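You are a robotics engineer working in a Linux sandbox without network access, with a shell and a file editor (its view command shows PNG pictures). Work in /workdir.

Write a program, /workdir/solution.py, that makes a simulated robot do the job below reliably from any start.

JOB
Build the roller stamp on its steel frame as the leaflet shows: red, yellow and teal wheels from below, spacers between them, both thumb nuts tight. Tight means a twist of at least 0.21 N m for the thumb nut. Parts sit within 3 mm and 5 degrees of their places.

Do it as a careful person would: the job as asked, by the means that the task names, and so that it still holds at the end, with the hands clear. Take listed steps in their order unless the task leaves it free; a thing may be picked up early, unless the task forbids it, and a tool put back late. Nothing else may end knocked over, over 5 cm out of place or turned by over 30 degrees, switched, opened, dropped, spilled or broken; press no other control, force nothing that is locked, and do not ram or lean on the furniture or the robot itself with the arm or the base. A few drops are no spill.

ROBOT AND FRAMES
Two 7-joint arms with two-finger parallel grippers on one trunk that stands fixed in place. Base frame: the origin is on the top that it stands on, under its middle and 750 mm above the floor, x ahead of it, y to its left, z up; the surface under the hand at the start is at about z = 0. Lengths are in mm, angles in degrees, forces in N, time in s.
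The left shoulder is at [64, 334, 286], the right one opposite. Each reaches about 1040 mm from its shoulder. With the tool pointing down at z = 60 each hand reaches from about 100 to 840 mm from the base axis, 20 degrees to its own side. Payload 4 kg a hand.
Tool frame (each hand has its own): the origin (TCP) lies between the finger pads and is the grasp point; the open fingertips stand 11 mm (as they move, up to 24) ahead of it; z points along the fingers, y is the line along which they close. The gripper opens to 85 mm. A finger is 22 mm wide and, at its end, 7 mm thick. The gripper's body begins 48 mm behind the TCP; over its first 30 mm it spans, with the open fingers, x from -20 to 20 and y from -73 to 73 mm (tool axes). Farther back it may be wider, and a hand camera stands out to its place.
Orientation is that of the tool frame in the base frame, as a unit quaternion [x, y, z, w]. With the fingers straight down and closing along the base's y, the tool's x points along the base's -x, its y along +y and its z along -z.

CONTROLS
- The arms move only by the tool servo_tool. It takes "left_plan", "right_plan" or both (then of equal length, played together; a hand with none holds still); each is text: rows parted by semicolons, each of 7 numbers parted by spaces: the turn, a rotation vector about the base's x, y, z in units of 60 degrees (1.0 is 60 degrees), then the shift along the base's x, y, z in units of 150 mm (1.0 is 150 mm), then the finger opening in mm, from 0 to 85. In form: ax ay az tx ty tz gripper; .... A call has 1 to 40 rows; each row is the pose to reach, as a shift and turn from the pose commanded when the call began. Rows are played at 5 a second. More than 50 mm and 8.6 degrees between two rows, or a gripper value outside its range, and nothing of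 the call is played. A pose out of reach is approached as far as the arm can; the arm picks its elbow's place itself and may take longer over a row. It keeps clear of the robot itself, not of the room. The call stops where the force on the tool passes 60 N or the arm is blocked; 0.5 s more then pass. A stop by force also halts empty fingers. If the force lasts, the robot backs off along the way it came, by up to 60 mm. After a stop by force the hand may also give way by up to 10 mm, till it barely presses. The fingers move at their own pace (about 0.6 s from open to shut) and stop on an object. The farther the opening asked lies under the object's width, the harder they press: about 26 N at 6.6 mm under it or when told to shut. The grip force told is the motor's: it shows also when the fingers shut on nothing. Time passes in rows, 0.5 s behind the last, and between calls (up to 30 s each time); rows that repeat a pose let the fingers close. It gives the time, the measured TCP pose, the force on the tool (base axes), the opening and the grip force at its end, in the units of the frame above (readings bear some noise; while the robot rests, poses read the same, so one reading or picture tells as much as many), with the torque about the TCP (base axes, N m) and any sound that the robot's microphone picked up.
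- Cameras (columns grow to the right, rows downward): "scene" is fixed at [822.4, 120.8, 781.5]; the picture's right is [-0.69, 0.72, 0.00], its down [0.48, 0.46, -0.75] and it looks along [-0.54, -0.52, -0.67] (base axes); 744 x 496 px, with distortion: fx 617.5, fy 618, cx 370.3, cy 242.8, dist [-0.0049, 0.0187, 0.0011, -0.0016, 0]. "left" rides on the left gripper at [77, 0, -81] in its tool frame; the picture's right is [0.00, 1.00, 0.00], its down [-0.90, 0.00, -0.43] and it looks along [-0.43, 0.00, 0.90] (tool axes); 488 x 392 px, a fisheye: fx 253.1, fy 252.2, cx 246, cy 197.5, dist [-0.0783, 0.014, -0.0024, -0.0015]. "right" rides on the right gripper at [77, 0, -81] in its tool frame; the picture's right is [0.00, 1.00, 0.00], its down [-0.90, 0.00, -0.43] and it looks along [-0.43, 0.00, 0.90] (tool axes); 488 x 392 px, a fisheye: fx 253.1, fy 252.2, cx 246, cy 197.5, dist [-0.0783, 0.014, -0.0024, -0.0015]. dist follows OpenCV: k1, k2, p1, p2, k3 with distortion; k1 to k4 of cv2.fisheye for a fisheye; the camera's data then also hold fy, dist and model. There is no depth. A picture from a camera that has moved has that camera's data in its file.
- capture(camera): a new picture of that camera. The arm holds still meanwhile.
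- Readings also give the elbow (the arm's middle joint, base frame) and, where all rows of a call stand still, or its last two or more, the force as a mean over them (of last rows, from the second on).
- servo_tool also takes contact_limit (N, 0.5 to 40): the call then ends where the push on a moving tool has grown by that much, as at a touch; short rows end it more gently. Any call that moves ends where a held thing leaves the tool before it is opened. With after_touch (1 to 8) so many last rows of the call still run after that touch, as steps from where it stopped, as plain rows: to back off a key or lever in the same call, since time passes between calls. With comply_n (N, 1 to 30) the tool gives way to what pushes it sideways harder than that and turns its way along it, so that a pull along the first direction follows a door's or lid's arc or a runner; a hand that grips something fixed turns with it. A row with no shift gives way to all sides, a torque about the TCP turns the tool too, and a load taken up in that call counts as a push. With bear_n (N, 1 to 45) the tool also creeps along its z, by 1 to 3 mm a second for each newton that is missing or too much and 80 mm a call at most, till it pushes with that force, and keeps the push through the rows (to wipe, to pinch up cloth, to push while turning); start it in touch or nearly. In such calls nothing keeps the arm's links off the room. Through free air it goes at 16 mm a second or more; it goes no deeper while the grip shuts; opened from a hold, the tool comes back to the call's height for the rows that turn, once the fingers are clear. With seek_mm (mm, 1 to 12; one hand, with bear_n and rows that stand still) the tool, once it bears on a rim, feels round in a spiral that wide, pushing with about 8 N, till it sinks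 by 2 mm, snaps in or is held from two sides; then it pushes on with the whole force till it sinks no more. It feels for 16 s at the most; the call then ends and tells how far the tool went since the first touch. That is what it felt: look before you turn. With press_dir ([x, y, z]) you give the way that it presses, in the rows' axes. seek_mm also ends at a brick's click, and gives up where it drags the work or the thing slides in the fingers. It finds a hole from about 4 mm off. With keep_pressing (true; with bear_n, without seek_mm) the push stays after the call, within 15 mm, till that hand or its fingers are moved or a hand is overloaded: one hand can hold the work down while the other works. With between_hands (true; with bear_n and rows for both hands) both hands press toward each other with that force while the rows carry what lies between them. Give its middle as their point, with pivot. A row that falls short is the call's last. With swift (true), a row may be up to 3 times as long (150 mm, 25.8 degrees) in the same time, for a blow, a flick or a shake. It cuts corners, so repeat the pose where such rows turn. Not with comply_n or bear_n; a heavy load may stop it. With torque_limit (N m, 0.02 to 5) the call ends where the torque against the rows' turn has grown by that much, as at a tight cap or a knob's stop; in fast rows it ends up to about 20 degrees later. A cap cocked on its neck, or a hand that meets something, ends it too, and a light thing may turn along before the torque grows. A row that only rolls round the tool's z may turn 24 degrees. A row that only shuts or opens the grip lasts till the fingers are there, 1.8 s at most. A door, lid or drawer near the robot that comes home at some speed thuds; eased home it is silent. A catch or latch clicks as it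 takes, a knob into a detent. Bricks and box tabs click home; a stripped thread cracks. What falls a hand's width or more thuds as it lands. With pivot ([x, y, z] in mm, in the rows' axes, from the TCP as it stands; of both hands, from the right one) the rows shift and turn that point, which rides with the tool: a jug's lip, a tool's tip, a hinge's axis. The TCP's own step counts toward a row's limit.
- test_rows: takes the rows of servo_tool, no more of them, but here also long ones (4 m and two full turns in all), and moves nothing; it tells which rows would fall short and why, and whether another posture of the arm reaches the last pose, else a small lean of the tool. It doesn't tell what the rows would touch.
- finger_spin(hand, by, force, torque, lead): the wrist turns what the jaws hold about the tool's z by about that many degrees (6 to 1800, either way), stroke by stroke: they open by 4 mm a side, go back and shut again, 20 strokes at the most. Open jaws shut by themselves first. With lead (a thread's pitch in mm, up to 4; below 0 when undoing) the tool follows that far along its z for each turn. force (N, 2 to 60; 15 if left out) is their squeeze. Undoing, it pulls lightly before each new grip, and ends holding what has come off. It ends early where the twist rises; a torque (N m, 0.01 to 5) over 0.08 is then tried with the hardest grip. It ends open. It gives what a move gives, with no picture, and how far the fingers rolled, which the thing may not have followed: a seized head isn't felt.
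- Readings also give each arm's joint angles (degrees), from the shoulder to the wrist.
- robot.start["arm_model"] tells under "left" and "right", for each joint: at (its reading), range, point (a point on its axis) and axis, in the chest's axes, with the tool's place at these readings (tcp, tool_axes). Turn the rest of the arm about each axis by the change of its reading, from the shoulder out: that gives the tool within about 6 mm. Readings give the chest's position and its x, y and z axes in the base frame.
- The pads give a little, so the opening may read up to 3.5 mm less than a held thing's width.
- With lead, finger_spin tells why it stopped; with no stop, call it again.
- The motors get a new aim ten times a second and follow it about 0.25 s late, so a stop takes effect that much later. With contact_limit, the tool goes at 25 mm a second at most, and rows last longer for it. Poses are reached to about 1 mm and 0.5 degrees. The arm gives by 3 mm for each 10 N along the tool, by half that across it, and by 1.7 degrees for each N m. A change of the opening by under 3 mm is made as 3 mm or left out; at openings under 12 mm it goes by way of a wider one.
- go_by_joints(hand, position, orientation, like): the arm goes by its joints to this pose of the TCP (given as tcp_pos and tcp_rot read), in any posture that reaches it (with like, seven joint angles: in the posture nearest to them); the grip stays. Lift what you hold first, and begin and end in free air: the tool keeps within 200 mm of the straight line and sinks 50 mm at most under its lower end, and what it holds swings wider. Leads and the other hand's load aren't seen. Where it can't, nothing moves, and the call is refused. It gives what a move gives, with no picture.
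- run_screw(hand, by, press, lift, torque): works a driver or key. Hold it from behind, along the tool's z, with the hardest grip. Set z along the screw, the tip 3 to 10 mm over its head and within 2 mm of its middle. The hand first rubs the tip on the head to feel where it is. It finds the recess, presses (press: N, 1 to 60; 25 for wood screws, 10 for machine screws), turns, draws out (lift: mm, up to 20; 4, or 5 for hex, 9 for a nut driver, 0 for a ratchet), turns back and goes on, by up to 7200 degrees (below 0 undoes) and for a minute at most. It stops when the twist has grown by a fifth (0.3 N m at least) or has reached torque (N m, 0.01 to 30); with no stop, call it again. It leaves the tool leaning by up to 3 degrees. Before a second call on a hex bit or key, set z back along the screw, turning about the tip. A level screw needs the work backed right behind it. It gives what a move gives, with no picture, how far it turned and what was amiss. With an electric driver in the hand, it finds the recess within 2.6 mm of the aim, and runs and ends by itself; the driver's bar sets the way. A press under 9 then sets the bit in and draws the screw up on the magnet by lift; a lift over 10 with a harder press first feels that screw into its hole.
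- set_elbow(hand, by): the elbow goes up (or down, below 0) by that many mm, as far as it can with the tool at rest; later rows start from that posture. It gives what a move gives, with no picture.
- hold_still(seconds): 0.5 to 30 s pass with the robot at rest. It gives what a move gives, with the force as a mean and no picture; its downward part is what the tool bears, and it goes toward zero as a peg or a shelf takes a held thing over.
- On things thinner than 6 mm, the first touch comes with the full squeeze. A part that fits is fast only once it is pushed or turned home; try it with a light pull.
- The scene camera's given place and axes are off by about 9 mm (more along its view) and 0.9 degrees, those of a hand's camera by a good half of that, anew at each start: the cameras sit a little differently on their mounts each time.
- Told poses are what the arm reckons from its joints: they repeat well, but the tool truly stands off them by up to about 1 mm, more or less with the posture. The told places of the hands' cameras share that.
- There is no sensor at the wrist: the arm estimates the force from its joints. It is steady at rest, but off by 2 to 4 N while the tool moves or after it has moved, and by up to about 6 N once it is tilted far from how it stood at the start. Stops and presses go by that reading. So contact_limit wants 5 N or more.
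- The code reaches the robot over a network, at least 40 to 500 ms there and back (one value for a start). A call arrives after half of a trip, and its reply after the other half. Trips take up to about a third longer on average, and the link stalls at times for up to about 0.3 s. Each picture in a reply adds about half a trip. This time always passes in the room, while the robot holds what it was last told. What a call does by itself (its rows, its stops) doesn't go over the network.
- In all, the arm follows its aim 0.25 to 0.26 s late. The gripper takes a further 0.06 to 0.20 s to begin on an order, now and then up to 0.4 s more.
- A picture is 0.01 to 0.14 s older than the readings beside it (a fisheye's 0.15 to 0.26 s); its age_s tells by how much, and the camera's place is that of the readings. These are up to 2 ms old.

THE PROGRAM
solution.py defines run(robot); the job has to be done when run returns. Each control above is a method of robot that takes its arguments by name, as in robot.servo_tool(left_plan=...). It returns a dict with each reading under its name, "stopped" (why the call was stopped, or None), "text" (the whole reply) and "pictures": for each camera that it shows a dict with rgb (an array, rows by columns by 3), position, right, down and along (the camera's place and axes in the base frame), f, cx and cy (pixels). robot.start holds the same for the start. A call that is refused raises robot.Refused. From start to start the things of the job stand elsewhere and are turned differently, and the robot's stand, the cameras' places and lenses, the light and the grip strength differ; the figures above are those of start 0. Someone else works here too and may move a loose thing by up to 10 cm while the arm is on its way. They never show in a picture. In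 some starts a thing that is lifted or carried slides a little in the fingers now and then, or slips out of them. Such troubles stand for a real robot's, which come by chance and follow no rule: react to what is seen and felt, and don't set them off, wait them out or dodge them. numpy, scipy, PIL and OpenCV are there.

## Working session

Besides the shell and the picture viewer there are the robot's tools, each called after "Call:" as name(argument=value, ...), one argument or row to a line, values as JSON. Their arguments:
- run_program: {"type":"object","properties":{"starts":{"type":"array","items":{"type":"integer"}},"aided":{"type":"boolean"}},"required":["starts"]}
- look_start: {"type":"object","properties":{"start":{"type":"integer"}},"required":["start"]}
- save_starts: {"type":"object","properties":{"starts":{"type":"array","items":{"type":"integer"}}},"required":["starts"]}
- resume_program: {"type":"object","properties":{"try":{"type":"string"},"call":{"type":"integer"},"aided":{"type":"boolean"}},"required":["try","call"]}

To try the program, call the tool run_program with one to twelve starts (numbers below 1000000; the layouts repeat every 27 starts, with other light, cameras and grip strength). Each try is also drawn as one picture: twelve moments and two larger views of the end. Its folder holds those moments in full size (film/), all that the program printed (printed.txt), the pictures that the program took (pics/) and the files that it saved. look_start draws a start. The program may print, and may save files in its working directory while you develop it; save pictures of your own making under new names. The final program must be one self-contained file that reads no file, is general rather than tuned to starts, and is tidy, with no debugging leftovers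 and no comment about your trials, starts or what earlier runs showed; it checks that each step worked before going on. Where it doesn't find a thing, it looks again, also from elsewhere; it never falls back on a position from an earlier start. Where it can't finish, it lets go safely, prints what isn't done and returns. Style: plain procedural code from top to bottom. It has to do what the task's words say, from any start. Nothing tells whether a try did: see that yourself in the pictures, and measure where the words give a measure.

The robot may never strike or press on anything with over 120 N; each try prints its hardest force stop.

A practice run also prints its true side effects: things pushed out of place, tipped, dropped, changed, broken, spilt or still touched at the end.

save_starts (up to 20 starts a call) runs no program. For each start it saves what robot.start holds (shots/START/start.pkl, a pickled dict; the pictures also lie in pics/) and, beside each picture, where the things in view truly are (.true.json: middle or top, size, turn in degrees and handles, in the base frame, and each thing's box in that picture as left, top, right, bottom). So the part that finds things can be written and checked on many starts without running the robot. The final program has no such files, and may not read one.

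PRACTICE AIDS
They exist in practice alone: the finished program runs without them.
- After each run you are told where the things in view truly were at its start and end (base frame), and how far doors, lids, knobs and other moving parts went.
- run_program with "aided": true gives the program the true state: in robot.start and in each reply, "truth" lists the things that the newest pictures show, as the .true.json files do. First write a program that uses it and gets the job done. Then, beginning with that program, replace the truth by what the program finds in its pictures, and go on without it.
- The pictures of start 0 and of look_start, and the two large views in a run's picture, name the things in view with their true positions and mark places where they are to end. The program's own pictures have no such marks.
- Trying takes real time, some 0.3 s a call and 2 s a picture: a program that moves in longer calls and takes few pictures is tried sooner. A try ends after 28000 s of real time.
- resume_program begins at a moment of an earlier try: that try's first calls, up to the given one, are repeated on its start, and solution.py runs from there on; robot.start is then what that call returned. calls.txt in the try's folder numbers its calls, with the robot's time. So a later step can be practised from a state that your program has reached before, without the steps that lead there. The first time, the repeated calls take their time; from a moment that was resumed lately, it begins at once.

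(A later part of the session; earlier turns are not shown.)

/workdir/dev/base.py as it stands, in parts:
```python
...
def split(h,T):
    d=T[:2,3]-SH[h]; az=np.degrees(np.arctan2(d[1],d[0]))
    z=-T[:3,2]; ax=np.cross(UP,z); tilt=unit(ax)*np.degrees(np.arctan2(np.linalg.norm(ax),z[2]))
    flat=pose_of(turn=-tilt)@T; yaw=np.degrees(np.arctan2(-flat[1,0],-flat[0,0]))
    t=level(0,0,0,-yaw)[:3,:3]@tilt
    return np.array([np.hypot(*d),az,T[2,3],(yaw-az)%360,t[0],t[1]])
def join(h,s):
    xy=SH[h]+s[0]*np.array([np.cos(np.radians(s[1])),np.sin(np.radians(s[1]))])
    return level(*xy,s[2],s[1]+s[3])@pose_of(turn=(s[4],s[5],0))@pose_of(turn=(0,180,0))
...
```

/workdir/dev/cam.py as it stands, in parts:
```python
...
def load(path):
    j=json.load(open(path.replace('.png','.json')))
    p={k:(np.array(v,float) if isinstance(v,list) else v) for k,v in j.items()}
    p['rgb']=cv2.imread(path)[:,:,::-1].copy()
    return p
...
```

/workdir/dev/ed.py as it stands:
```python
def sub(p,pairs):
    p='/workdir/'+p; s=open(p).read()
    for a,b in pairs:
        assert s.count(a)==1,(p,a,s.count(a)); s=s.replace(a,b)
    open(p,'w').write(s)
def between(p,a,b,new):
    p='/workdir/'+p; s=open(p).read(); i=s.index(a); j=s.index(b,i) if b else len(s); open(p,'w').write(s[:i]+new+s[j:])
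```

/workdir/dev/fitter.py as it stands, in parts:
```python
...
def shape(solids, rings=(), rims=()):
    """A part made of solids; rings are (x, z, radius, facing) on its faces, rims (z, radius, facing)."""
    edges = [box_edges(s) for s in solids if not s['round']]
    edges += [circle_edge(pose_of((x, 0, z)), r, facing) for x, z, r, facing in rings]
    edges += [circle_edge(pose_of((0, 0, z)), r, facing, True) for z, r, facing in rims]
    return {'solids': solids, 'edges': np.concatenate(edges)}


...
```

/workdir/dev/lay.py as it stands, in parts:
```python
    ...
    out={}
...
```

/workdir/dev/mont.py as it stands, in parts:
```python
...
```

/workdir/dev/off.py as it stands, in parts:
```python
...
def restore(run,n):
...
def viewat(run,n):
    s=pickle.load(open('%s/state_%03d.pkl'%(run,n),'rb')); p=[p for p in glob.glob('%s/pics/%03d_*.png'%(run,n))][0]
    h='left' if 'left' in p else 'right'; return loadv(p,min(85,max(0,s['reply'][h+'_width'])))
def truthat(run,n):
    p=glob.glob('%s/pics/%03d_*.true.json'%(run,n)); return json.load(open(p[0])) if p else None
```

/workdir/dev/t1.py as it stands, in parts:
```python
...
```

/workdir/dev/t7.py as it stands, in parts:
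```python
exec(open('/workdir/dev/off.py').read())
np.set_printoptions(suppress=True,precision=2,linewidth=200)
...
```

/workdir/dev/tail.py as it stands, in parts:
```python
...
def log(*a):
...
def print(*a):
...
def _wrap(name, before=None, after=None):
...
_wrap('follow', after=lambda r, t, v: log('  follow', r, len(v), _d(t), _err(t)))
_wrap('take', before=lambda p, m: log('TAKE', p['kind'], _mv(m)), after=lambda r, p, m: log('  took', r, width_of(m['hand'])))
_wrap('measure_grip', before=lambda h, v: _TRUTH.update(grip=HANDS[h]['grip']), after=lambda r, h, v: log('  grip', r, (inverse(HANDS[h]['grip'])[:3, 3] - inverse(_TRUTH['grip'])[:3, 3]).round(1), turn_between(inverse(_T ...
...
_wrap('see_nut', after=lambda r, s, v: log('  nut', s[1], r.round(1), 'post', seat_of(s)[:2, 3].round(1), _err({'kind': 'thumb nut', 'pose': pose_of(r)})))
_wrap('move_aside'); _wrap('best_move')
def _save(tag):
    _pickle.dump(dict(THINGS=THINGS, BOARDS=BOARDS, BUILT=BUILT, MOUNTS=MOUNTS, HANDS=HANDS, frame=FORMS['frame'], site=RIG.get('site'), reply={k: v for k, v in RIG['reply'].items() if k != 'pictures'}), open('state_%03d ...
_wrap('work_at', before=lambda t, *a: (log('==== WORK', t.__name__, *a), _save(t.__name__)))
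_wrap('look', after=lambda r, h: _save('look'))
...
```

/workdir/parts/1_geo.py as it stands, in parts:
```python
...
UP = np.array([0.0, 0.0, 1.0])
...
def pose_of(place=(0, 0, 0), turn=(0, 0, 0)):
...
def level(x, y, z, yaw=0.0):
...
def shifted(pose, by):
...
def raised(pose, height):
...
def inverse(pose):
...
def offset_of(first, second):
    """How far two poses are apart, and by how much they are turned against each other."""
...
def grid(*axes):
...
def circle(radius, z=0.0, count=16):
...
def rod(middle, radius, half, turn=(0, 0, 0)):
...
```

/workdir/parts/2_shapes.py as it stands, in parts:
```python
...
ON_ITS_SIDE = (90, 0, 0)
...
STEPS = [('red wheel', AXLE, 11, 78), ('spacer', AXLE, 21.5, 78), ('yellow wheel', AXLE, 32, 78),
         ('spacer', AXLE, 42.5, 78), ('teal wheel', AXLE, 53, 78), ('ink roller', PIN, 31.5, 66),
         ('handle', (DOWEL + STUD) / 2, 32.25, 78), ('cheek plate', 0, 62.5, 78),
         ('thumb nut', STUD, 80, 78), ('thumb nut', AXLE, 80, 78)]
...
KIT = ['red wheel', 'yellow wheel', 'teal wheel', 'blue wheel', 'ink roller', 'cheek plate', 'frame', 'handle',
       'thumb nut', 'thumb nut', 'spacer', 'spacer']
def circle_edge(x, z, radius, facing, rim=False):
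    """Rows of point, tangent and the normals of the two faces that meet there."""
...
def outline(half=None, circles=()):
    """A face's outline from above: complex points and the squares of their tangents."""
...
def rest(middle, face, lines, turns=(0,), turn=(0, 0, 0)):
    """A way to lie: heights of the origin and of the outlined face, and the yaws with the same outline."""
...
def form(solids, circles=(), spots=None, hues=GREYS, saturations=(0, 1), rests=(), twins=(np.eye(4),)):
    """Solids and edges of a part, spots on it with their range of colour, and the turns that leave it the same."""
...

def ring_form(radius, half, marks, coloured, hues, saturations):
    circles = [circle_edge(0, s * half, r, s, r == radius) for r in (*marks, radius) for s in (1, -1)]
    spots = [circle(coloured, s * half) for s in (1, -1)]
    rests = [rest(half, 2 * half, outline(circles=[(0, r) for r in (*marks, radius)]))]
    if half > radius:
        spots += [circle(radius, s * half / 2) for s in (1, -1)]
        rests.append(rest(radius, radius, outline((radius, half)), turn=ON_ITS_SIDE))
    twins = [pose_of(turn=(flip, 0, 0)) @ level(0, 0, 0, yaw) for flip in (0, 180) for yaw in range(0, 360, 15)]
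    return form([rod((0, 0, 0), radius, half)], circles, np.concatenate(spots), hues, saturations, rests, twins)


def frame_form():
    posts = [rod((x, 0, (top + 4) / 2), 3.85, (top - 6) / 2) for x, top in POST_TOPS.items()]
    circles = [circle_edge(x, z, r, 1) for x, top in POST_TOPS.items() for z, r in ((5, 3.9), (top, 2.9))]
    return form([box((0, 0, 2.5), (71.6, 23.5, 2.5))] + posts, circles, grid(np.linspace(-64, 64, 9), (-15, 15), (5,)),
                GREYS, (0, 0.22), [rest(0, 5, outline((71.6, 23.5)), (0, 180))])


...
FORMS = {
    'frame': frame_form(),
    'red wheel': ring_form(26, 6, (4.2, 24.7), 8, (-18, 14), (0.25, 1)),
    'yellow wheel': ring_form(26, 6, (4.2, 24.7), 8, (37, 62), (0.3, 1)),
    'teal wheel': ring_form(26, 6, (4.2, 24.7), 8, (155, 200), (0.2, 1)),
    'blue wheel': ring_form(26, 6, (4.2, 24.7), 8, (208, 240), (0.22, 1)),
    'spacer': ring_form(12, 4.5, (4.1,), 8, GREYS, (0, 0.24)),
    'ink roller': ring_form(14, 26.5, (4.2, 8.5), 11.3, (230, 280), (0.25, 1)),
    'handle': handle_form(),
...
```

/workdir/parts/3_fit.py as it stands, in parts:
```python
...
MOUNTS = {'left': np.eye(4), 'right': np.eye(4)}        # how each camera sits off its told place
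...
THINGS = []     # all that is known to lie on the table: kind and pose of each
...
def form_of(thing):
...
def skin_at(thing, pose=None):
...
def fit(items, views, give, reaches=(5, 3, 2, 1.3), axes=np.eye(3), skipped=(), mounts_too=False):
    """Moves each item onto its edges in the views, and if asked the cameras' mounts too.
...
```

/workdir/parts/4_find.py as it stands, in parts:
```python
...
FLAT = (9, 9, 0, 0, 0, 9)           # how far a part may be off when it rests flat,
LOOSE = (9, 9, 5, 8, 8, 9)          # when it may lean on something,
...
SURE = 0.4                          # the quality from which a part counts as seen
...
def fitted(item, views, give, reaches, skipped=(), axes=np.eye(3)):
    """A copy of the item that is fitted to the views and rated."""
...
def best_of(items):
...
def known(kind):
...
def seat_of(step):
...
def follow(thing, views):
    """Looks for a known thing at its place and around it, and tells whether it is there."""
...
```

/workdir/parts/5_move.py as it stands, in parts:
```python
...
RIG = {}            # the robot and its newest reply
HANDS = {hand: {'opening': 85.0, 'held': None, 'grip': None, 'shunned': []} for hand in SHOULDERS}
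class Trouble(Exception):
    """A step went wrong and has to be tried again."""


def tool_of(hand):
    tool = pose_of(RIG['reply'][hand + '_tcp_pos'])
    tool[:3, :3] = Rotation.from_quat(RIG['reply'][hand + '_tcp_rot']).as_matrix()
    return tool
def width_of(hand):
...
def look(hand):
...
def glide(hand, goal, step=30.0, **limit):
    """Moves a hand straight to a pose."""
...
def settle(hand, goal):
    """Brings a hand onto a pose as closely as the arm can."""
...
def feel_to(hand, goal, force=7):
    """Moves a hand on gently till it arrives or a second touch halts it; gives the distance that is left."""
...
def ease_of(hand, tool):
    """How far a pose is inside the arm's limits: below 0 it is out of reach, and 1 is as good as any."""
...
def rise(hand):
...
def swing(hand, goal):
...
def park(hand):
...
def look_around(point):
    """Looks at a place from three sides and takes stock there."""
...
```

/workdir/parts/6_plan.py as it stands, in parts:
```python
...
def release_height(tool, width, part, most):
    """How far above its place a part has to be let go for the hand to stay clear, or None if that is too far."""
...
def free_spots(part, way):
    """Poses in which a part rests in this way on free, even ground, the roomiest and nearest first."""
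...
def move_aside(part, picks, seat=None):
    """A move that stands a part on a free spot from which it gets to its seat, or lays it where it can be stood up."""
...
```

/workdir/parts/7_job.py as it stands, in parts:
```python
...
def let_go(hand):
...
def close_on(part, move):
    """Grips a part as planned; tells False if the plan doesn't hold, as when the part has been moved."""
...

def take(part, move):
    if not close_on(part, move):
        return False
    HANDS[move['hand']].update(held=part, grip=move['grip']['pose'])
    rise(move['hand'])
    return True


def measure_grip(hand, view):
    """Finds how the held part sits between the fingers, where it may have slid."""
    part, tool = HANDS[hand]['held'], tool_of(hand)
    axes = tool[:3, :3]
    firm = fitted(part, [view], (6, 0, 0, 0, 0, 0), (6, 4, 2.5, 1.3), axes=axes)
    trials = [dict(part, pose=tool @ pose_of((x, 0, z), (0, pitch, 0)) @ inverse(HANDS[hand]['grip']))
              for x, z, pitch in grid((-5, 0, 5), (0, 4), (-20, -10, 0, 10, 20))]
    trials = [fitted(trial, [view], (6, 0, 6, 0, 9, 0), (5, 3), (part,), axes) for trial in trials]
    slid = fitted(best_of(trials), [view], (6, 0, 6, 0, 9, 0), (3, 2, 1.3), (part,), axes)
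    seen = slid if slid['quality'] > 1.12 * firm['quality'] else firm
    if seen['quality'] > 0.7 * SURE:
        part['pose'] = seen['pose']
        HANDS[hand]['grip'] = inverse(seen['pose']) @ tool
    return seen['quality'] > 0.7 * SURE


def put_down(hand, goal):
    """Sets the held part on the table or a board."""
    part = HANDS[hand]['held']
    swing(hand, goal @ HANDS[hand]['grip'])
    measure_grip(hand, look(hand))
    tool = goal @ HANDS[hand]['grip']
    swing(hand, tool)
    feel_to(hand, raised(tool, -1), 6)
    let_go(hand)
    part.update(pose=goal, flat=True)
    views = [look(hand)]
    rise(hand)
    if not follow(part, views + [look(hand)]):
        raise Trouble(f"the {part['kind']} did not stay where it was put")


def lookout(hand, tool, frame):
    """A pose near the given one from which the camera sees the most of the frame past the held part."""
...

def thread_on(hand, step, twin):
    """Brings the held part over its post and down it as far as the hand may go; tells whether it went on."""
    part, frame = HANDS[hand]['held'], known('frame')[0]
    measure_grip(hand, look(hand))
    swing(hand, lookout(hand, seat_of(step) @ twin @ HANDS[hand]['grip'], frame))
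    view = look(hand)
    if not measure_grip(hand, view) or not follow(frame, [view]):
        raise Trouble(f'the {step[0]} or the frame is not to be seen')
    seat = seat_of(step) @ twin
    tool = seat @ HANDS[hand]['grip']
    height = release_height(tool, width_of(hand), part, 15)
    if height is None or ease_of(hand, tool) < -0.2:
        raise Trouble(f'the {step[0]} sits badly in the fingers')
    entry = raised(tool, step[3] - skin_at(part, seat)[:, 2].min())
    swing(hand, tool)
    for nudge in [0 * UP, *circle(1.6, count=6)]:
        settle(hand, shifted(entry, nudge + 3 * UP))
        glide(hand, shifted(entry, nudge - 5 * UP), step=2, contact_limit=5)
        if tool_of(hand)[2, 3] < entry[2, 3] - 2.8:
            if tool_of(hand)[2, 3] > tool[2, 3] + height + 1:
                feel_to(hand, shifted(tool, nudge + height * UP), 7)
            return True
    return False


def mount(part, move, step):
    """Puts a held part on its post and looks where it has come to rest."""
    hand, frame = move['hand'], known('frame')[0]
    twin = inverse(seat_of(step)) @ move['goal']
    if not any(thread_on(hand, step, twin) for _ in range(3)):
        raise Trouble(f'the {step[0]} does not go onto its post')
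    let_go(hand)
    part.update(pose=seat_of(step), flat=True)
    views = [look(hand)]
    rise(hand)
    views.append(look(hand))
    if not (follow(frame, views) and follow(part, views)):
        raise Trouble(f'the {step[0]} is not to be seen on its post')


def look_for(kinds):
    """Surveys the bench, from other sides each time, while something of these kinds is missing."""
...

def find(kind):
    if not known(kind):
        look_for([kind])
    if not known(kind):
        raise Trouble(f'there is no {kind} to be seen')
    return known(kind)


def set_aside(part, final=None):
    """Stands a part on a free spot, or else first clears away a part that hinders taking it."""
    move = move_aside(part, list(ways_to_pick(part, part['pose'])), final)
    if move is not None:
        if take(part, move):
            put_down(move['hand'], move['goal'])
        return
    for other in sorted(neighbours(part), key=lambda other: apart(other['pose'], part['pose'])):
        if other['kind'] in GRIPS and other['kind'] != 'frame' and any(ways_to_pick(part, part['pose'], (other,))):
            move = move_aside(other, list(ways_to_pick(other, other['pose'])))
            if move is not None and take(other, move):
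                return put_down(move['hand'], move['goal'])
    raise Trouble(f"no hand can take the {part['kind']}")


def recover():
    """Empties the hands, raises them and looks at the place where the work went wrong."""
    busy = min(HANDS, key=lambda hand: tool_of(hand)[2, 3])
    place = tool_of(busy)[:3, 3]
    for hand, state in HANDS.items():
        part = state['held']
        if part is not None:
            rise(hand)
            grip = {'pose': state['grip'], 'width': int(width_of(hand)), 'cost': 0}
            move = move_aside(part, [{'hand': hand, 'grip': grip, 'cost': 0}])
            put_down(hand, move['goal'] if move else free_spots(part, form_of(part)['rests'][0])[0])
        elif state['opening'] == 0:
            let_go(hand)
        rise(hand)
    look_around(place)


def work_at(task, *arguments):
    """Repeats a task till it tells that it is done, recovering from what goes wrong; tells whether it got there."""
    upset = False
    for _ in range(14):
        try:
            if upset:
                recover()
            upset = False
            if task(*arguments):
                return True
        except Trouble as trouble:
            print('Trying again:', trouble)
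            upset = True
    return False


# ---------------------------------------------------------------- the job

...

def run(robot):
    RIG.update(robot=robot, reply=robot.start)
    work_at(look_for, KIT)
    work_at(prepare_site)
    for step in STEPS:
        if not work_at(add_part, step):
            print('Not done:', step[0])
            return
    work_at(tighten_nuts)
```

View /workdir/dev/m1.png

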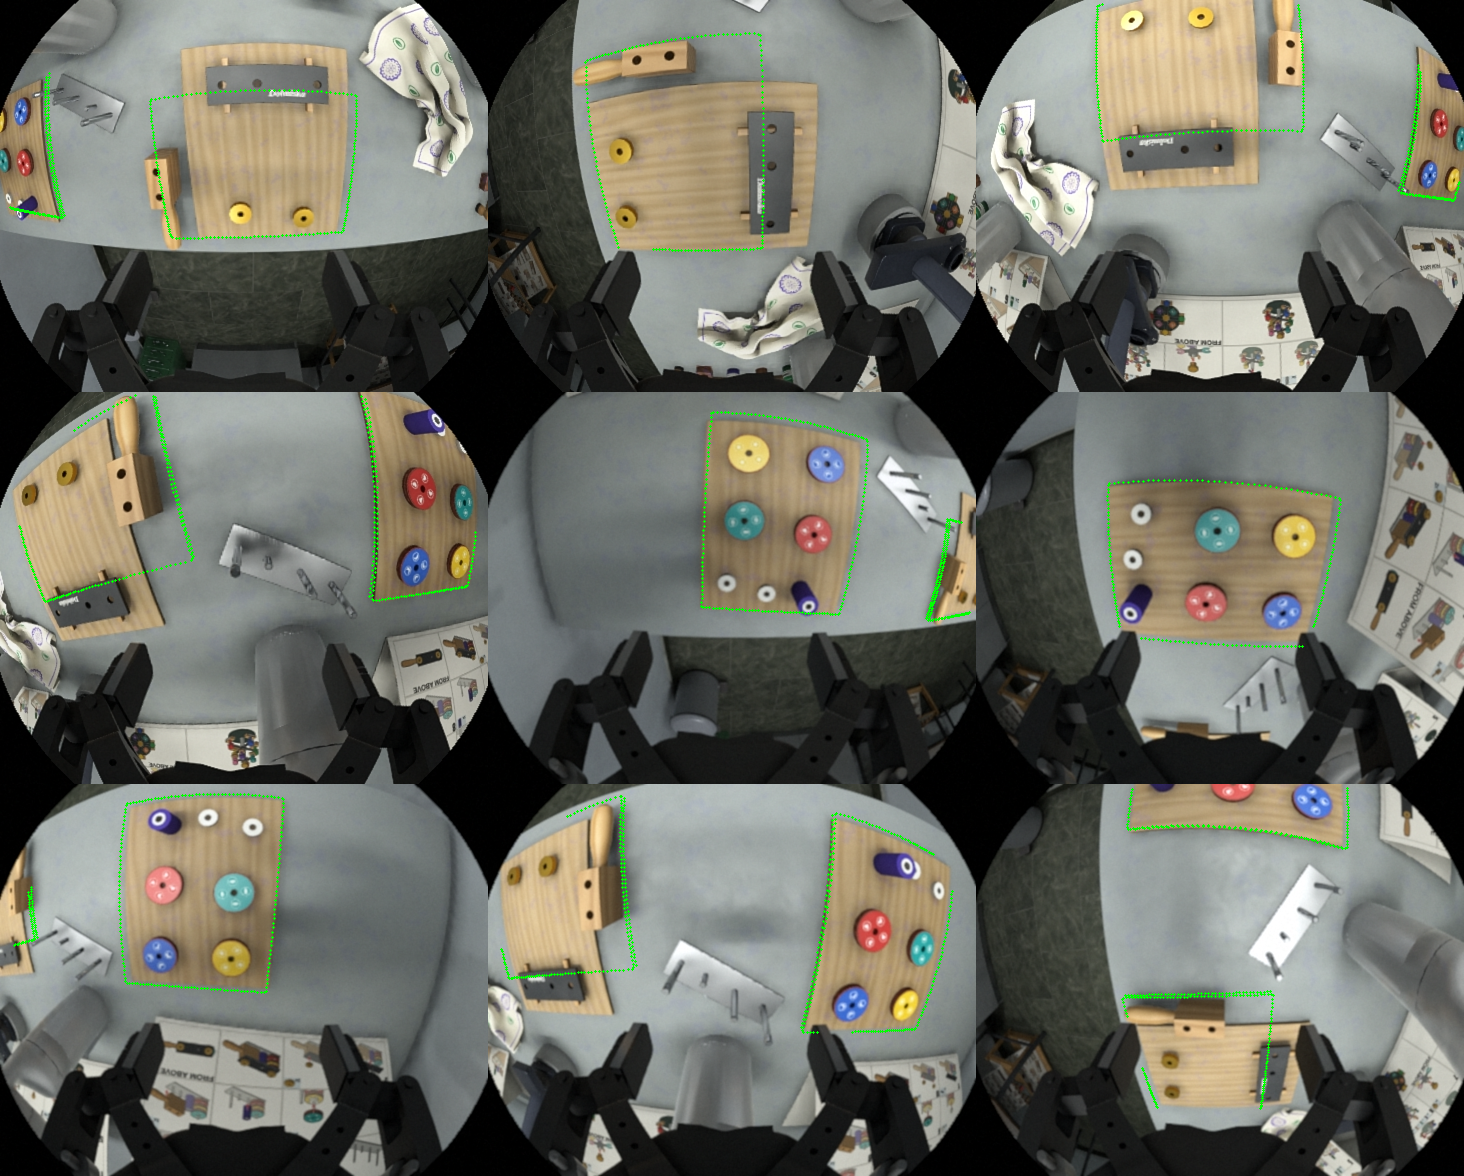

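```bash
cd /workdir && df -h . | tail -1; du -sh runs; python3 - <<'EOF'
exec(open('/workdir/dev/ed.py').read())
sub('dev/off.py',[("p=[p for p in glob.glob('%s/pics/%03d_*.png'%(run,n))][0]","p=picat(run,n)"),
("def truthat(run,n):\n    p=glob.glob('%s/pics/%03d_*.true.json'%(run,n)); return json.load(open(p[0])) if p else None",
"""def picat(run,n):
    caps=[int(l.split()[0]) for l in open(run+'/calls.txt') if l.split()[-1]=='capture']
    ps=sorted([p for p in glob.glob(run+'/pics/*.png') if '/000_' not in p],key=lambda p:int(p.split('/')[-1].split('_')[0]))
    return ps[caps.index(n)]
def sheet(ims,cols,size,out='dev/m1.png'):
    W=np.zeros(((len(ims)+cols-1)//cols*size,cols*size,3),np.uint8)
    for i,im in enumerate(ims):
        f=size/max(im.shape[:2]); im=cv2.resize(im,None,fx=f,fy=f,interpolation=cv2.INTER_AREA)[:size,:size]
        W[(i//cols)*size:(i//cols)*size+im.shape[0],(i%cols)*size:(i%cols)*size+im.shape[1]]=im
    cv2.imwrite('/workdir/'+out,W)
np.set_printoptions(suppress=True,precision=2,linewidth=200)""")])
EOF
rm dev/m1.png; python3 dev/t7.py
```

```text
/dev/vda        252G  1.9G   80G   3% /
372M	runs
```

View /workdir/dev/m1.png

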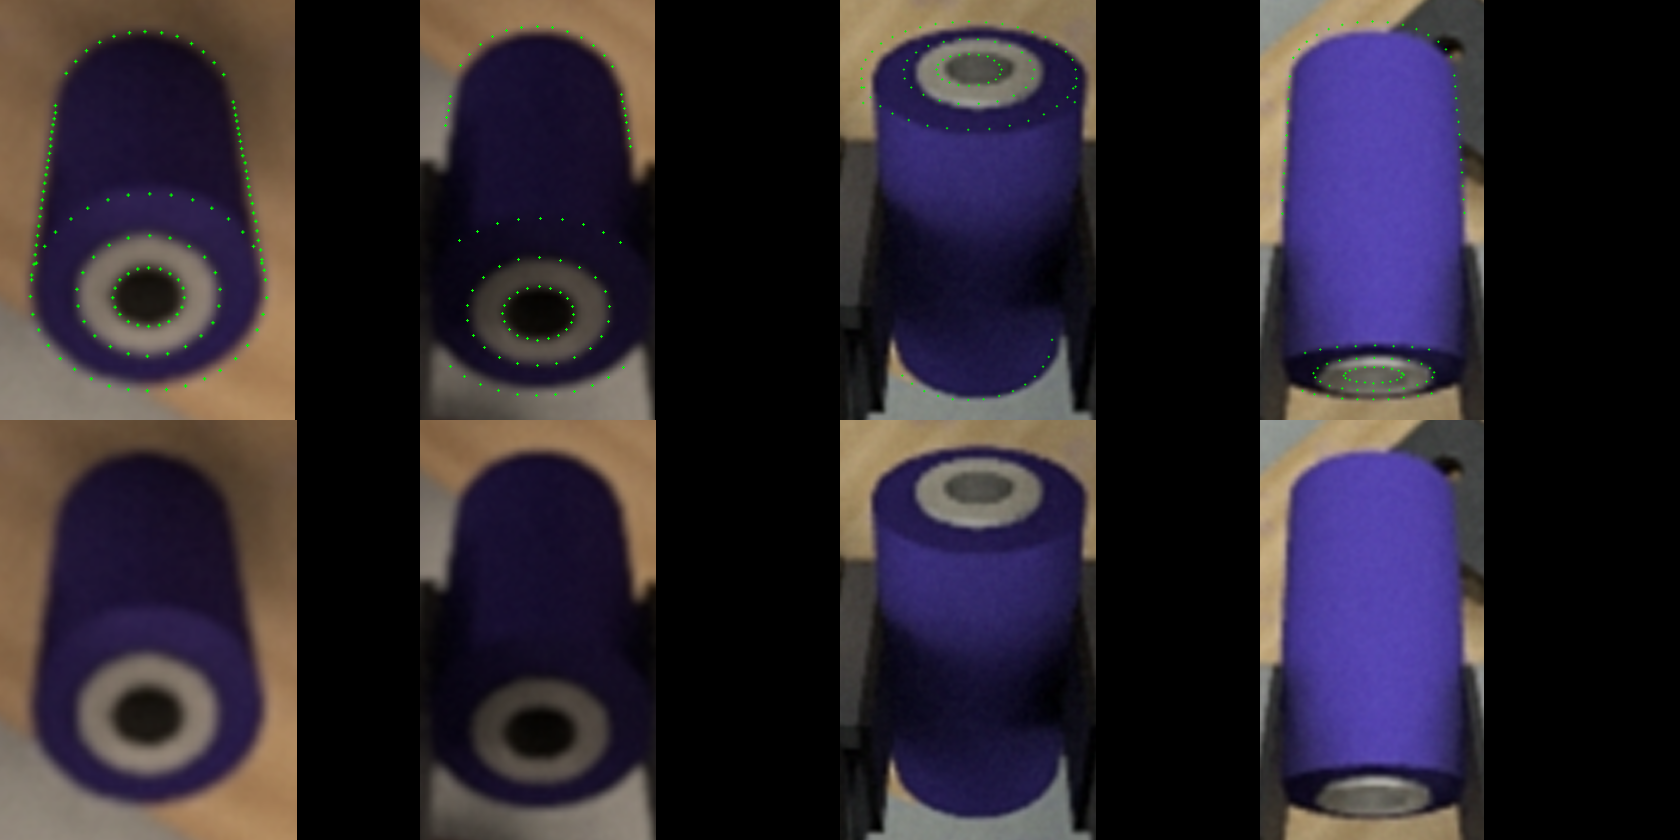

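```bash
cd /workdir && cat > dev/t7.py <<'EOF'
exec(open('/workdir/dev/off.py').read())
from scipy.optimize import least_squares
run='runs/020_start9'
def roller(R,H,r,h,b):
    circles=[circle_edge(0,s*H,R,s,True) for s in (1,-1)]+[circle_edge(0,s*h,q,s) for s in (1,-1) for q in (r,b)]
    f=dict(FORMS['ink roller']); f['solids']=[rod((0,0,0),R,H)]; f['edges']=np.concatenate(circles); return f
data=[]
for n in (199,204,261,266,287,289):
    restore(run,n); v=viewat(run,n); data.append((v,dict(known('ink roller')[0]),dict(MOUNTS)))
def score(p):
    FORMS['ink roller']=roller(*p); tot=[]; THINGS.clear()
    for k,(v,it,m) in enumerate(data):
        MOUNTS.update(m); it=dict(it); it['pose']=it['pose'].copy(); it['pose'][2,3]=8+p[3] if k<2 else p[0]+(8 if k>3 else 0)
        fit([it],[v],FLAT,(3,2,1.3)); tot.append(it['match'])
    return np.array(tot)
p=[13.4,25.5,8.3,26.5,4.2]
for rnd in range(2):
  for i,d in ((0,.2),(1,.4),(2,.15),(3,.3),(4,.15)):
    c=[(score(p[:i]+[p[i]+k*d]+p[i+1:]).mean(),p[i]+k*d) for k in range(-3,4)]; p[i]=max(c)[1]; print(i,np.round([a for a,b in c],3),round(p[i],2))
print(score(p))
EOF
python3 dev/t7.py; python3 - <<'EOF'
import json
for t in json.load(open('/workdir/shots/9/pics/000_scene.true.json')) if __import__('os').path.exists('/workdir/shots/9/pics/000_scene.true.json') else []:
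    print(t.get('name'),t.get('size'),t.get('centre'))
EOF
ls shots/9 shots/9/pics | head
```

```text
0 [0.44 0.5  0.55 0.62 0.72 0.77 0.76] 13.8
1 [0.66 0.68 0.73 0.77 0.75 0.68 0.7 ] 25.5
2 [0.76 0.77 0.77 0.77 0.77 0.76 0.74] 8.3
3 [0.75 0.77 0.78 0.77 0.76 0.74 0.71] 26.2
4 [0.76 0.78 0.78 0.78 0.78 0.77 0.76] 4.2
0 [0.55 0.61 0.71 0.78 0.77 0.69 0.58] 13.8
1 [0.66 0.67 0.75 0.78 0.74 0.67 0.7 ] 25.5
2 [0.76 0.77 0.78 0.78 0.78 0.77 0.75] 8.3
3 [0.83 0.75 0.77 0.78 0.77 0.76 0.74] 25.3
4 [0.83 0.83 0.83 0.83 0.83 0.83 0.83] 4.65
[0.85 0.82 0.83 0.83 0.84 0.82]
shots/9:
pics
start.pkl

shots/9/pics:
000_left.json
000_left.png
000_left.true.json
000_right.json
000_right.pngTraceback (most recent call last):
  File "<stdin>", line 3, in <module>
AttributeError: 'str' object has no attribute 'get'
```

```bash
cd /workdir && python3 - <<'EOF'
import json
j=json.load(open('/workdir/shots/9/pics/000_scene.true.json'))
print(type(j), list(j)[:5])
for t in (j.get('things') or j.get('truth') or list(j.values())[0]):
    if isinstance(t,dict): print(t.get('name'),t.get('size'),t.get('centre'),t.get('top'))
EOF
cat > dev/t7.py <<'EOF'
exec(open('/workdir/dev/off.py').read())
run='runs/020_start9'
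def roller(R,H,r,h,b):
    circles=[circle_edge(0,s*H,R,s,True) for s in (1,-1)]+[circle_edge(0,s*h,q,s) for s in (1,-1) for q in (r,b)]
    f=dict(FORMS['ink roller']); f['solids']=[rod((0,0,0),R,H)]; f['edges']=np.concatenate(circles); return f
data=[]
for n in (199,204,261,266,287,289):
    restore(run,n); v=viewat(run,n); data.append((v,dict(known('ink roller')[0]),dict(MOUNTS)))
def score(p):
    FORMS['ink roller']=roller(*p); tot=[]; THINGS.clear()
    for k,(v,it,m) in enumerate(data):
        MOUNTS.update(m); it=dict(it); it['pose']=it['pose'].copy(); it['pose'][2,3]=8+26.6 if k<2 else 13.3+(8 if k>3 else 0)
        fit([it],[v],FLAT,(3,2,1.3)); tot.append(it['match'])
    return np.array(tot)
p=[13.6,25.5,8.3,26.2,4.2]
for rnd in range(2):
  for i,d in ((0,.15),(1,.3),(2,.15),(3,.3),(4,.15)):
    c=[(score(p[:i]+[p[i]+k*d]+p[i+1:]).mean(),p[i]+k*d) for k in range(-3,4)]; p[i]=max(c)[1]; print(i,np.round([a for a,b in c],3),round(p[i],2))
print(score(p))
EOF
python3 dev/t7.py
```

```text
<class 'dict'> ['time_s', 'things']
roller frame [144.0, 48.0, 78.0] [179.0, -354.0, 39.0] None
red pattern wheel [52.0, 52.0, 12.0] [255.0, -575.0, 14.0] None
yellow pattern wheel [52.0, 52.0, 12.0] [134.0, -632.0, 14.0] None
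teal pattern wheel [52.0, 52.0, 12.0] [215.0, -667.0, 14.0] None
spacer [24.0, 24.0, 9.0] [289.0, -718.0, 13.0] None
spacer [24.0, 24.0, 9.0] [313.0, -661.0, 13.0] None
ink roller [28.0, 28.0, 53.0] [340.0, -598.0, 35.0] None
roller handle [142.0, 28.0, 55.0] [261.0, -155.0, 35.0] None
cheek plate [144.0, 48.0, 6.0] [182.0, -88.0, 20.0] None
thumb nut [30.0, 30.0, 14.0] [339.0, -160.0, 15.0] None
thumb nut [30.0, 30.0, 14.0] [368.0, -94.0, 15.0] None
leaflet [420.0, 193.0, 265.0] [-68.0, -624.0, 133.0] None
wheel board [210.0, 270.0, 8.0] [235.0, -621.0, 4.0] None
blue pattern wheel [52.0, 52.0, 12.0] [174.0, -540.0, 14.0] None
handle board [210.0, 270.0, 17.0] [260.0, -103.0, 9.0] None
0 [0.54 0.58 0.64 0.71 0.77 0.78 0.76] 13.9
1 [0.68 0.72 0.76 0.78 0.76 0.71 0.7 ] 25.5
2 [0.76 0.77 0.78 0.78 0.78 0.77 0.76] 8.3
3 [0.84 0.76 0.78 0.78 0.78 0.76 0.75] 25.3
4 [0.84 0.84 0.84 0.84 0.84 0.84 0.84] 4.65
0 [0.65 0.74 0.82 0.84 0.81 0.73 0.64] 13.9
1 [0.66 0.66 0.72 0.84 0.81 0.75 0.7 ] 25.5
2 [0.84 0.84 0.84 0.84 0.84 0.84 0.84] 8.75
3 [0.84 0.84 0.84 0.84 0.72 0.73 0.73] 25.3
4 [0.84 0.84 0.84 0.84 0.84 0.84 0.84] 5.1
[0.84 0.84 0.83 0.83 0.84 0.83]
```

```bash
cd /workdir && python3 - <<'EOF'
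exec(open('/workdir/dev/ed.py').read())
between('parts/2_shapes.py','def ring_form(','def frame_form(','''def ring_form(radius, half, marks, coloured, hues, saturations, hub=0.0):
    """A round part with circles marked on its faces, the last of which is a hub if it stands out."""
    solids = [rod((0, 0, 0), radius, half - hub)] + [rod((0, 0, 0), marks[-1], half)] * bool(hub)
    circles = [circle_edge(0, s * half, r, s) for r in marks for s in (1, -1)]
    circles += [circle_edge(0, s * (half - hub), radius, s, True) for s in (1, -1)]
    spots = [circle(coloured, s * (half - hub)) for s in (1, -1)]
    rests = [rest(half, 2 * half, outline(circles=[(0, r) for r in (*marks, radius)]))]
    if half > radius:
        spots += [circle(radius, s * half / 2) for s in (1, -1)]
        rests.append(rest(radius, radius, outline((radius, half - hub)), turn=ON_ITS_SIDE))
    twins = [pose_of(turn=(flip, 0, 0)) @ level(0, 0, 0, yaw) for flip in (0, 180) for yaw in range(0, 360, 15)]
    return form(solids, circles, np.concatenate(spots), hues, saturations, rests, twins)


''')
sub('parts/2_shapes.py',[("ring_form(14, 26.5, (4.2, 8.5), 11.3, (230, 280), (0.25, 1))","ring_form(13.85, 26.5, (4.2, 8.3), 11.3, (230, 280), (0.25, 1), 1.0)")])
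between('parts/7_job.py','def take(','def put_down(','''def take(part, move):
    """Grips a part, sees how it sits between the fingers while it still rests, and lifts it."""
    hand = move['hand']
    if not close_on(part, move):
        return False
    fit([part], [look(hand)], FLAT if part['flat'] else LOOSE, (6, 4, 2.5, 1.3))
    HANDS[hand].update(held=part, grip=inverse(part['pose']) @ tool_of(hand))
    rise(hand)
    return True


def measure_grip(hand, view):
    """Checks how the held part sits between the fingers, where it may have slid; tells whether it was seen."""
    part, tool = HANDS[hand]['held'], tool_of(hand)
    axes = tool[:3, :3]
    firm = fitted(part, [view], (6, 0, 0, 0, 0, 0), (4, 2.5, 1.3), axes=axes)
    if offset_of(firm['pose'], part['pose'])[0] < 0.7 and firm['match'] > 0.8 * part['match']:
        return True
    trials = [dict(part, pose=tool @ pose_of((x, 0, z), (0, pitch, 0)) @ inverse(HANDS[hand]['grip']))
              for x, z, pitch in grid((-5, 0, 5), (0, 4), (-20, -10, 0, 10, 20))]
    trials = [fitted(trial, [view], (6, 0, 6, 0, 9, 0), (5, 3), (part,), axes) for trial in trials]
    slid = fitted(best_of(trials), [view], (6, 0, 6, 0, 9, 0), (3, 2, 1.3), (part,), axes)
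    seen = slid if slid['quality'] > 1.05 * firm['quality'] else firm
    if seen['quality'] > 0.7 * SURE:
        part.update(seen)
        HANDS[hand]['grip'] = inverse(seen['pose']) @ tool
    return seen['quality'] > 0.7 * SURE


''')
between('parts/7_job.py','def thread_on(','def mount(','''def thread_on(hand, step, twin):
    """Brings the held part over its post and down it as far as the hand may go; tells whether it went on."""
    part, frame = HANDS[hand]['held'], known('frame')[0]
    swing(hand, lookout(hand, seat_of(step) @ twin @ HANDS[hand]['grip'], frame))
    view = look(hand)
    if not measure_grip(hand, view) or not follow(frame, [view]):
        raise Trouble(f'the {step[0]} or the frame is not to be seen')
    seat = seat_of(step) @ twin
    tool = seat @ HANDS[hand]['grip']
    height = release_height(tool, width_of(hand), part, 15)
    if height is None or ease_of(hand, tool) < -0.2:
        raise Trouble(f'the {step[0]} sits badly in the fingers')
    travel = step[3] - skin_at(part, seat)[:, 2].min()
    swing(hand, tool)
    for nudge in [0 * UP, *circle(1.6, count=6)]:
        entry = shifted(tool, nudge + travel * UP)
        settle(hand, raised(entry, 4))
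        glide(hand, raised(entry, -min(10, travel - height)), step=2, contact_limit=5)
        if entry[2, 3] - tool_of(hand)[2, 3] > min(6, travel - height - 2):
            if tool_of(hand)[2, 3] > tool[2, 3] + height + 1:
                feel_to(hand, shifted(tool, nudge + height * UP), 7)
            return True
    return False


''')
between('parts/7_job.py','def find(','def set_aside(','''def find(kind):
    if not known(kind):
        look_for([kind])
    if not known(kind):
        raise Impasse(f'there is no {kind} to be seen')
    return known(kind)


''')
sub('parts/5_move.py',[('''    """A step went wrong and has to be tried again."""
''','''    """A step went wrong and has to be tried again."""


class Impasse(Exception):
    """A step can't be done."""
''')])
between('parts/7_job.py','def work_at(','# ---------------------------------------------------------------- the job','''def work_at(task, *arguments):
    """Repeats a task till it tells that it is done, recovering from what goes wrong."""
    upset = False
    for _ in range(14):
        try:
            if upset:
                recover()
            upset = False
            if task(*arguments):
                return
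        except Trouble as trouble:
            print('Trying again:', trouble)
            upset = True
    raise Impasse('it keeps going wrong')


''')
s=open('parts/7_job.py').read(); s=s[:s.index('def run(robot)')]+'''def withdraw():
    """Sets down what the hands hold and takes them away from the work."""
    try:
        empty_hands()
        for hand in HANDS:
            park(hand)
    except Trouble as trouble:
        print('The hands could not be taken away:', trouble)


def run(robot):
    RIG.update(robot=robot, reply=robot.start)
    to_do = [('find the parts', look_for, KIT), ('stand the frame in reach of both hands', prepare_site),
             *[('put on the ' + step[0], add_part, step) for step in STEPS], ('tighten the thumb nuts', tighten_nuts)]
    try:
        while to_do:
            work_at(*to_do[0][1:])
            to_do.pop(0)
        print('The roller stamp is built and both thumb nuts are tight.')
    except Impasse as impasse:
        print(f'Giving up, as {impasse}. Not done:', ', '.join(task[0] for task in to_do))
    withdraw()
'''; open('parts/7_job.py','w').write(s)
between('parts/7_job.py','def recover(','def work_at(','''def empty_hands():
    """Sets down or lets go what the hands hold, and raises them."""
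    for hand in ('right', 'left'):
        state, part = HANDS[hand], HANDS[hand]['held']
        if part is not None:
            rise(hand)
            grip = {'pose': state['grip'], 'width': int(width_of(hand)), 'cost': 0}
            move = move_aside(part, [{'hand': hand, 'grip': grip, 'cost': 0}])
            put_down(hand, move['goal'] if move else free_spots(part, form_of(part)['rests'][0])[0])
        elif state['opening'] == 0:
            let_go(hand)
        rise(hand)


def recover():
    """Empties the hands and looks at the place where the work went wrong."""
    place = min((tool_of(hand)[:3, 3] for hand in HANDS), key=lambda point: point[2])
    empty_hands()
    look_around(place)


''')
sub('dev/tail.py',[("_wrap('move_aside');","""def _firm(h, v):
    p = HANDS[h]['held']; f = fitted(p, [v], (6, 0, 0, 0, 0, 0), (4, 2.5, 1.3), axes=tool_of(h)[:3, :3]); log('  firm %.2f m %.2f / %.2f' % (offset_of(f['pose'], p['pose'])[0], f['match'], p['match']))
_wrap('measure_grip', before=_firm)
_wrap('move_aside');"""),("log('  took', r, width_of(m['hand']))","log('  took', r, width_of(m['hand']), (inverse(HANDS[m['hand']]['grip'])[:3, 3] - inverse(m['grip']['pose'])[:3, 3]).round(1) if r else '')"),("log('==== WORK', t.__name__, *a)","log('==== WORK', t.__name__, str(a)[:40])")])
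EOF
dev/mk; python3 dev/t1.py 0 8 | tail -5
```

```text
       handle False [1.1 0.4 0.1 0.3 0.5] 0.63
       spacer True [ 0.4 -1.6 -0.5  0.   0. ] 0.8
== 8 [0.63, 0.71] 1.1
    16.6 [] [[3.2, -0.8, 2.8, -0.3, 0.3, 0.4], [-1.4, 1.1, 6.5, 0.4, -0.1, -0.1]]
    q red 0.67 yel 0.68 tea 0.58 blu 0.70 ink 0.82 che 0.70 fra 0.64 han 0.57 thu 0.75 thu 0.74 spa 0.81 spa 0.79 rai 0.00
```

Call:
run_program(
  starts=[9,3],
  aided=true,
)

```text
start 9: the program ran to its end; ended at 902 s after 492 calls; force stops 0; side effects: none; picture: runs/021_start9/film.png
truly, at the start (base frame, mm): roller frame middle [179.0, -354.0, 39.0], turned 107.0 degrees; red pattern wheel middle [255.0, -575.0, 14.0], turned -38.0 degrees; yellow pattern wheel middle [134.0, -632.0, 14.0], turned 37.0 degrees; teal pattern wheel middle [215.0, -667.0, 14.0], turned -13.0 degrees; spacer middle [289.0, -718.0, 13.0], turned -113.0 degrees; spacer middle [313.0, -661.0, 13.0], turned -113.0 degrees; ink roller middle [340.0, -598.0, 35.0], turned -113.0 degrees; roller handle middle [261.0, -155.0, 35.0], turned -87.0 degrees; cheek plate middle [182.0, -88.0, 20.0], turned 79.0 degrees; thumb nut middle [339.0, -160.0, 15.0], turned -101.0 degrees; thumb nut middle [368.0, -94.0, 15.0], turned -19.0 degrees; leaflet middle [-68.0, -624.0, 133.0], turned 88.0 degrees; wheel board middle [235.0, -621.0, 4.0], turned 67.0 degrees; blue pattern wheel middle [174.0, -540.0, 14.0], turned -13.0 degrees; handle board middle [260.0, -103.0, 9.0], turned 79.0 degrees
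truly, at the end (base frame, mm): roller frame middle [325.0, -351.0, 39.0], turned 81.0 degrees; red pattern wheel middle [316.0, -405.0, 11.0], turned 46.0 degrees; yellow pattern wheel middle [317.0, -404.0, 32.0], turned -48.0 degrees; teal pattern wheel middle [316.0, -404.0, 53.0], turned -97.0 degrees; ink roller middle [323.0, -364.0, 32.0], turned 43.0 degrees; roller handle middle [337.0, -271.0, 32.0], turned 81.0 degrees; cheek plate middle [325.0, -351.0, 62.0], turned 82.0 degrees; thumb nut middle [339.0, -160.0, 15.0], turned -101.0 degrees; thumb nut middle [368.0, -94.0, 15.0], turned -19.0 degrees; wheel board middle [235.0, -621.0, 4.0], turned 67.0 degrees; blue pattern wheel middle [174.0, -540.0, 14.0], turned -13.0 degrees; napkin middle [159.0, 188.0, 20.0], its own corners [[187.0, 268.0, 0.0], [286.0, 162.0, 0.0], [122.0, 57.0, 0.0], [19.0, 144.0, 0.0]], 36% lying open; leaflet middle [-68.0, -624.0, 133.0], turned 88.0 degrees
Trying again: the handle is not to be seen on its post
Trying again: the cheek plate is not to be seen on its post
Giving up, as there is no frame to be seen. Not done: put on the cheek plate, put on the thumb nut, put on the thumb nut, tighten the thumb nuts

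start 3: the program ran to its end; ended at 695 s after 438 calls; force stops 0; side effects: none; picture: runs/021_start3/film.png
truly, at the start (base frame, mm): roller frame middle [223.0, -334.0, 39.0], turned 114.0 degrees; red pattern wheel middle [216.0, -521.0, 14.0], turned -9.0 degrees; yellow pattern wheel middle [127.0, -627.0, 14.0], turned -3.0 degrees; teal pattern wheel middle [227.0, -640.0, 14.0], turned 11.0 degrees; spacer middle [315.0, -630.0, 13.0], turned -84.0 degrees; spacer middle [309.0, -568.0, 13.0], turned -84.0 degrees; ink roller middle [303.0, -501.0, 35.0], turned -84.0 degrees; roller handle middle [241.0, -164.0, 35.0], turned 78.0 degrees; cheek plate middle [149.0, -107.0, 20.0], turned 87.0 degrees; thumb nut middle [315.0, -155.0, 15.0], turned -93.0 degrees; thumb nut middle [318.0, -75.0, 15.0], turned -93.0 degrees; wheel board middle [221.0, -571.0, 4.0], turned 96.0 degrees; blue pattern wheel middle [129.0, -530.0, 14.0], turned 16.0 degrees; leaflet middle [-142.0, -627.0, 133.0], turned 80.0 degrees; handle board middle [229.0, -110.0, 9.0], turned 87.0 degrees
truly, at the end (base frame, mm): roller frame middle [322.0, -343.0, 39.0], turned 85.0 degrees; red pattern wheel middle [318.0, -396.0, 11.0], turned -118.0 degrees; yellow pattern wheel middle [318.0, -396.0, 32.0], turned 67.0 degrees; teal pattern wheel middle [318.0, -397.0, 53.0], turned -38.0 degrees; ink roller middle [321.0, -357.0, 32.0], turned 120.0 degrees; roller handle middle [329.0, -263.0, 32.0], turned 85.0 degrees; cheek plate middle [323.0, -343.0, 62.0], turned 86.0 degrees; thumb nut middle [315.0, -155.0, 15.0], turned -93.0 degrees; thumb nut middle [318.0, -75.0, 15.0], turned -93.0 degrees; wheel board middle [221.0, -571.0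, 4.0], turned 96.0 degrees; blue pattern wheel middle [129.0, -530.0, 14.0], turned 16.0 degrees; napkin middle [159.0, 188.0, 20.0], its own corners [[187.0, 268.0, 0.0], [286.0, 162.0, 0.0], [122.0, 57.0, 0.0], [19.0, 144.0, 0.0]], 36% lying open
Trying again: the cheek plate or the frame is not to be seen
Trying again: the cheek plate or the frame is not to be seen
Trying again: the cheek plate is not to be seen on its post
Giving up, as there is no frame to be seen. Not done: put on the cheek plate, put on the thumb nut, put on the thumb nut, tighten the thumb nuts
```

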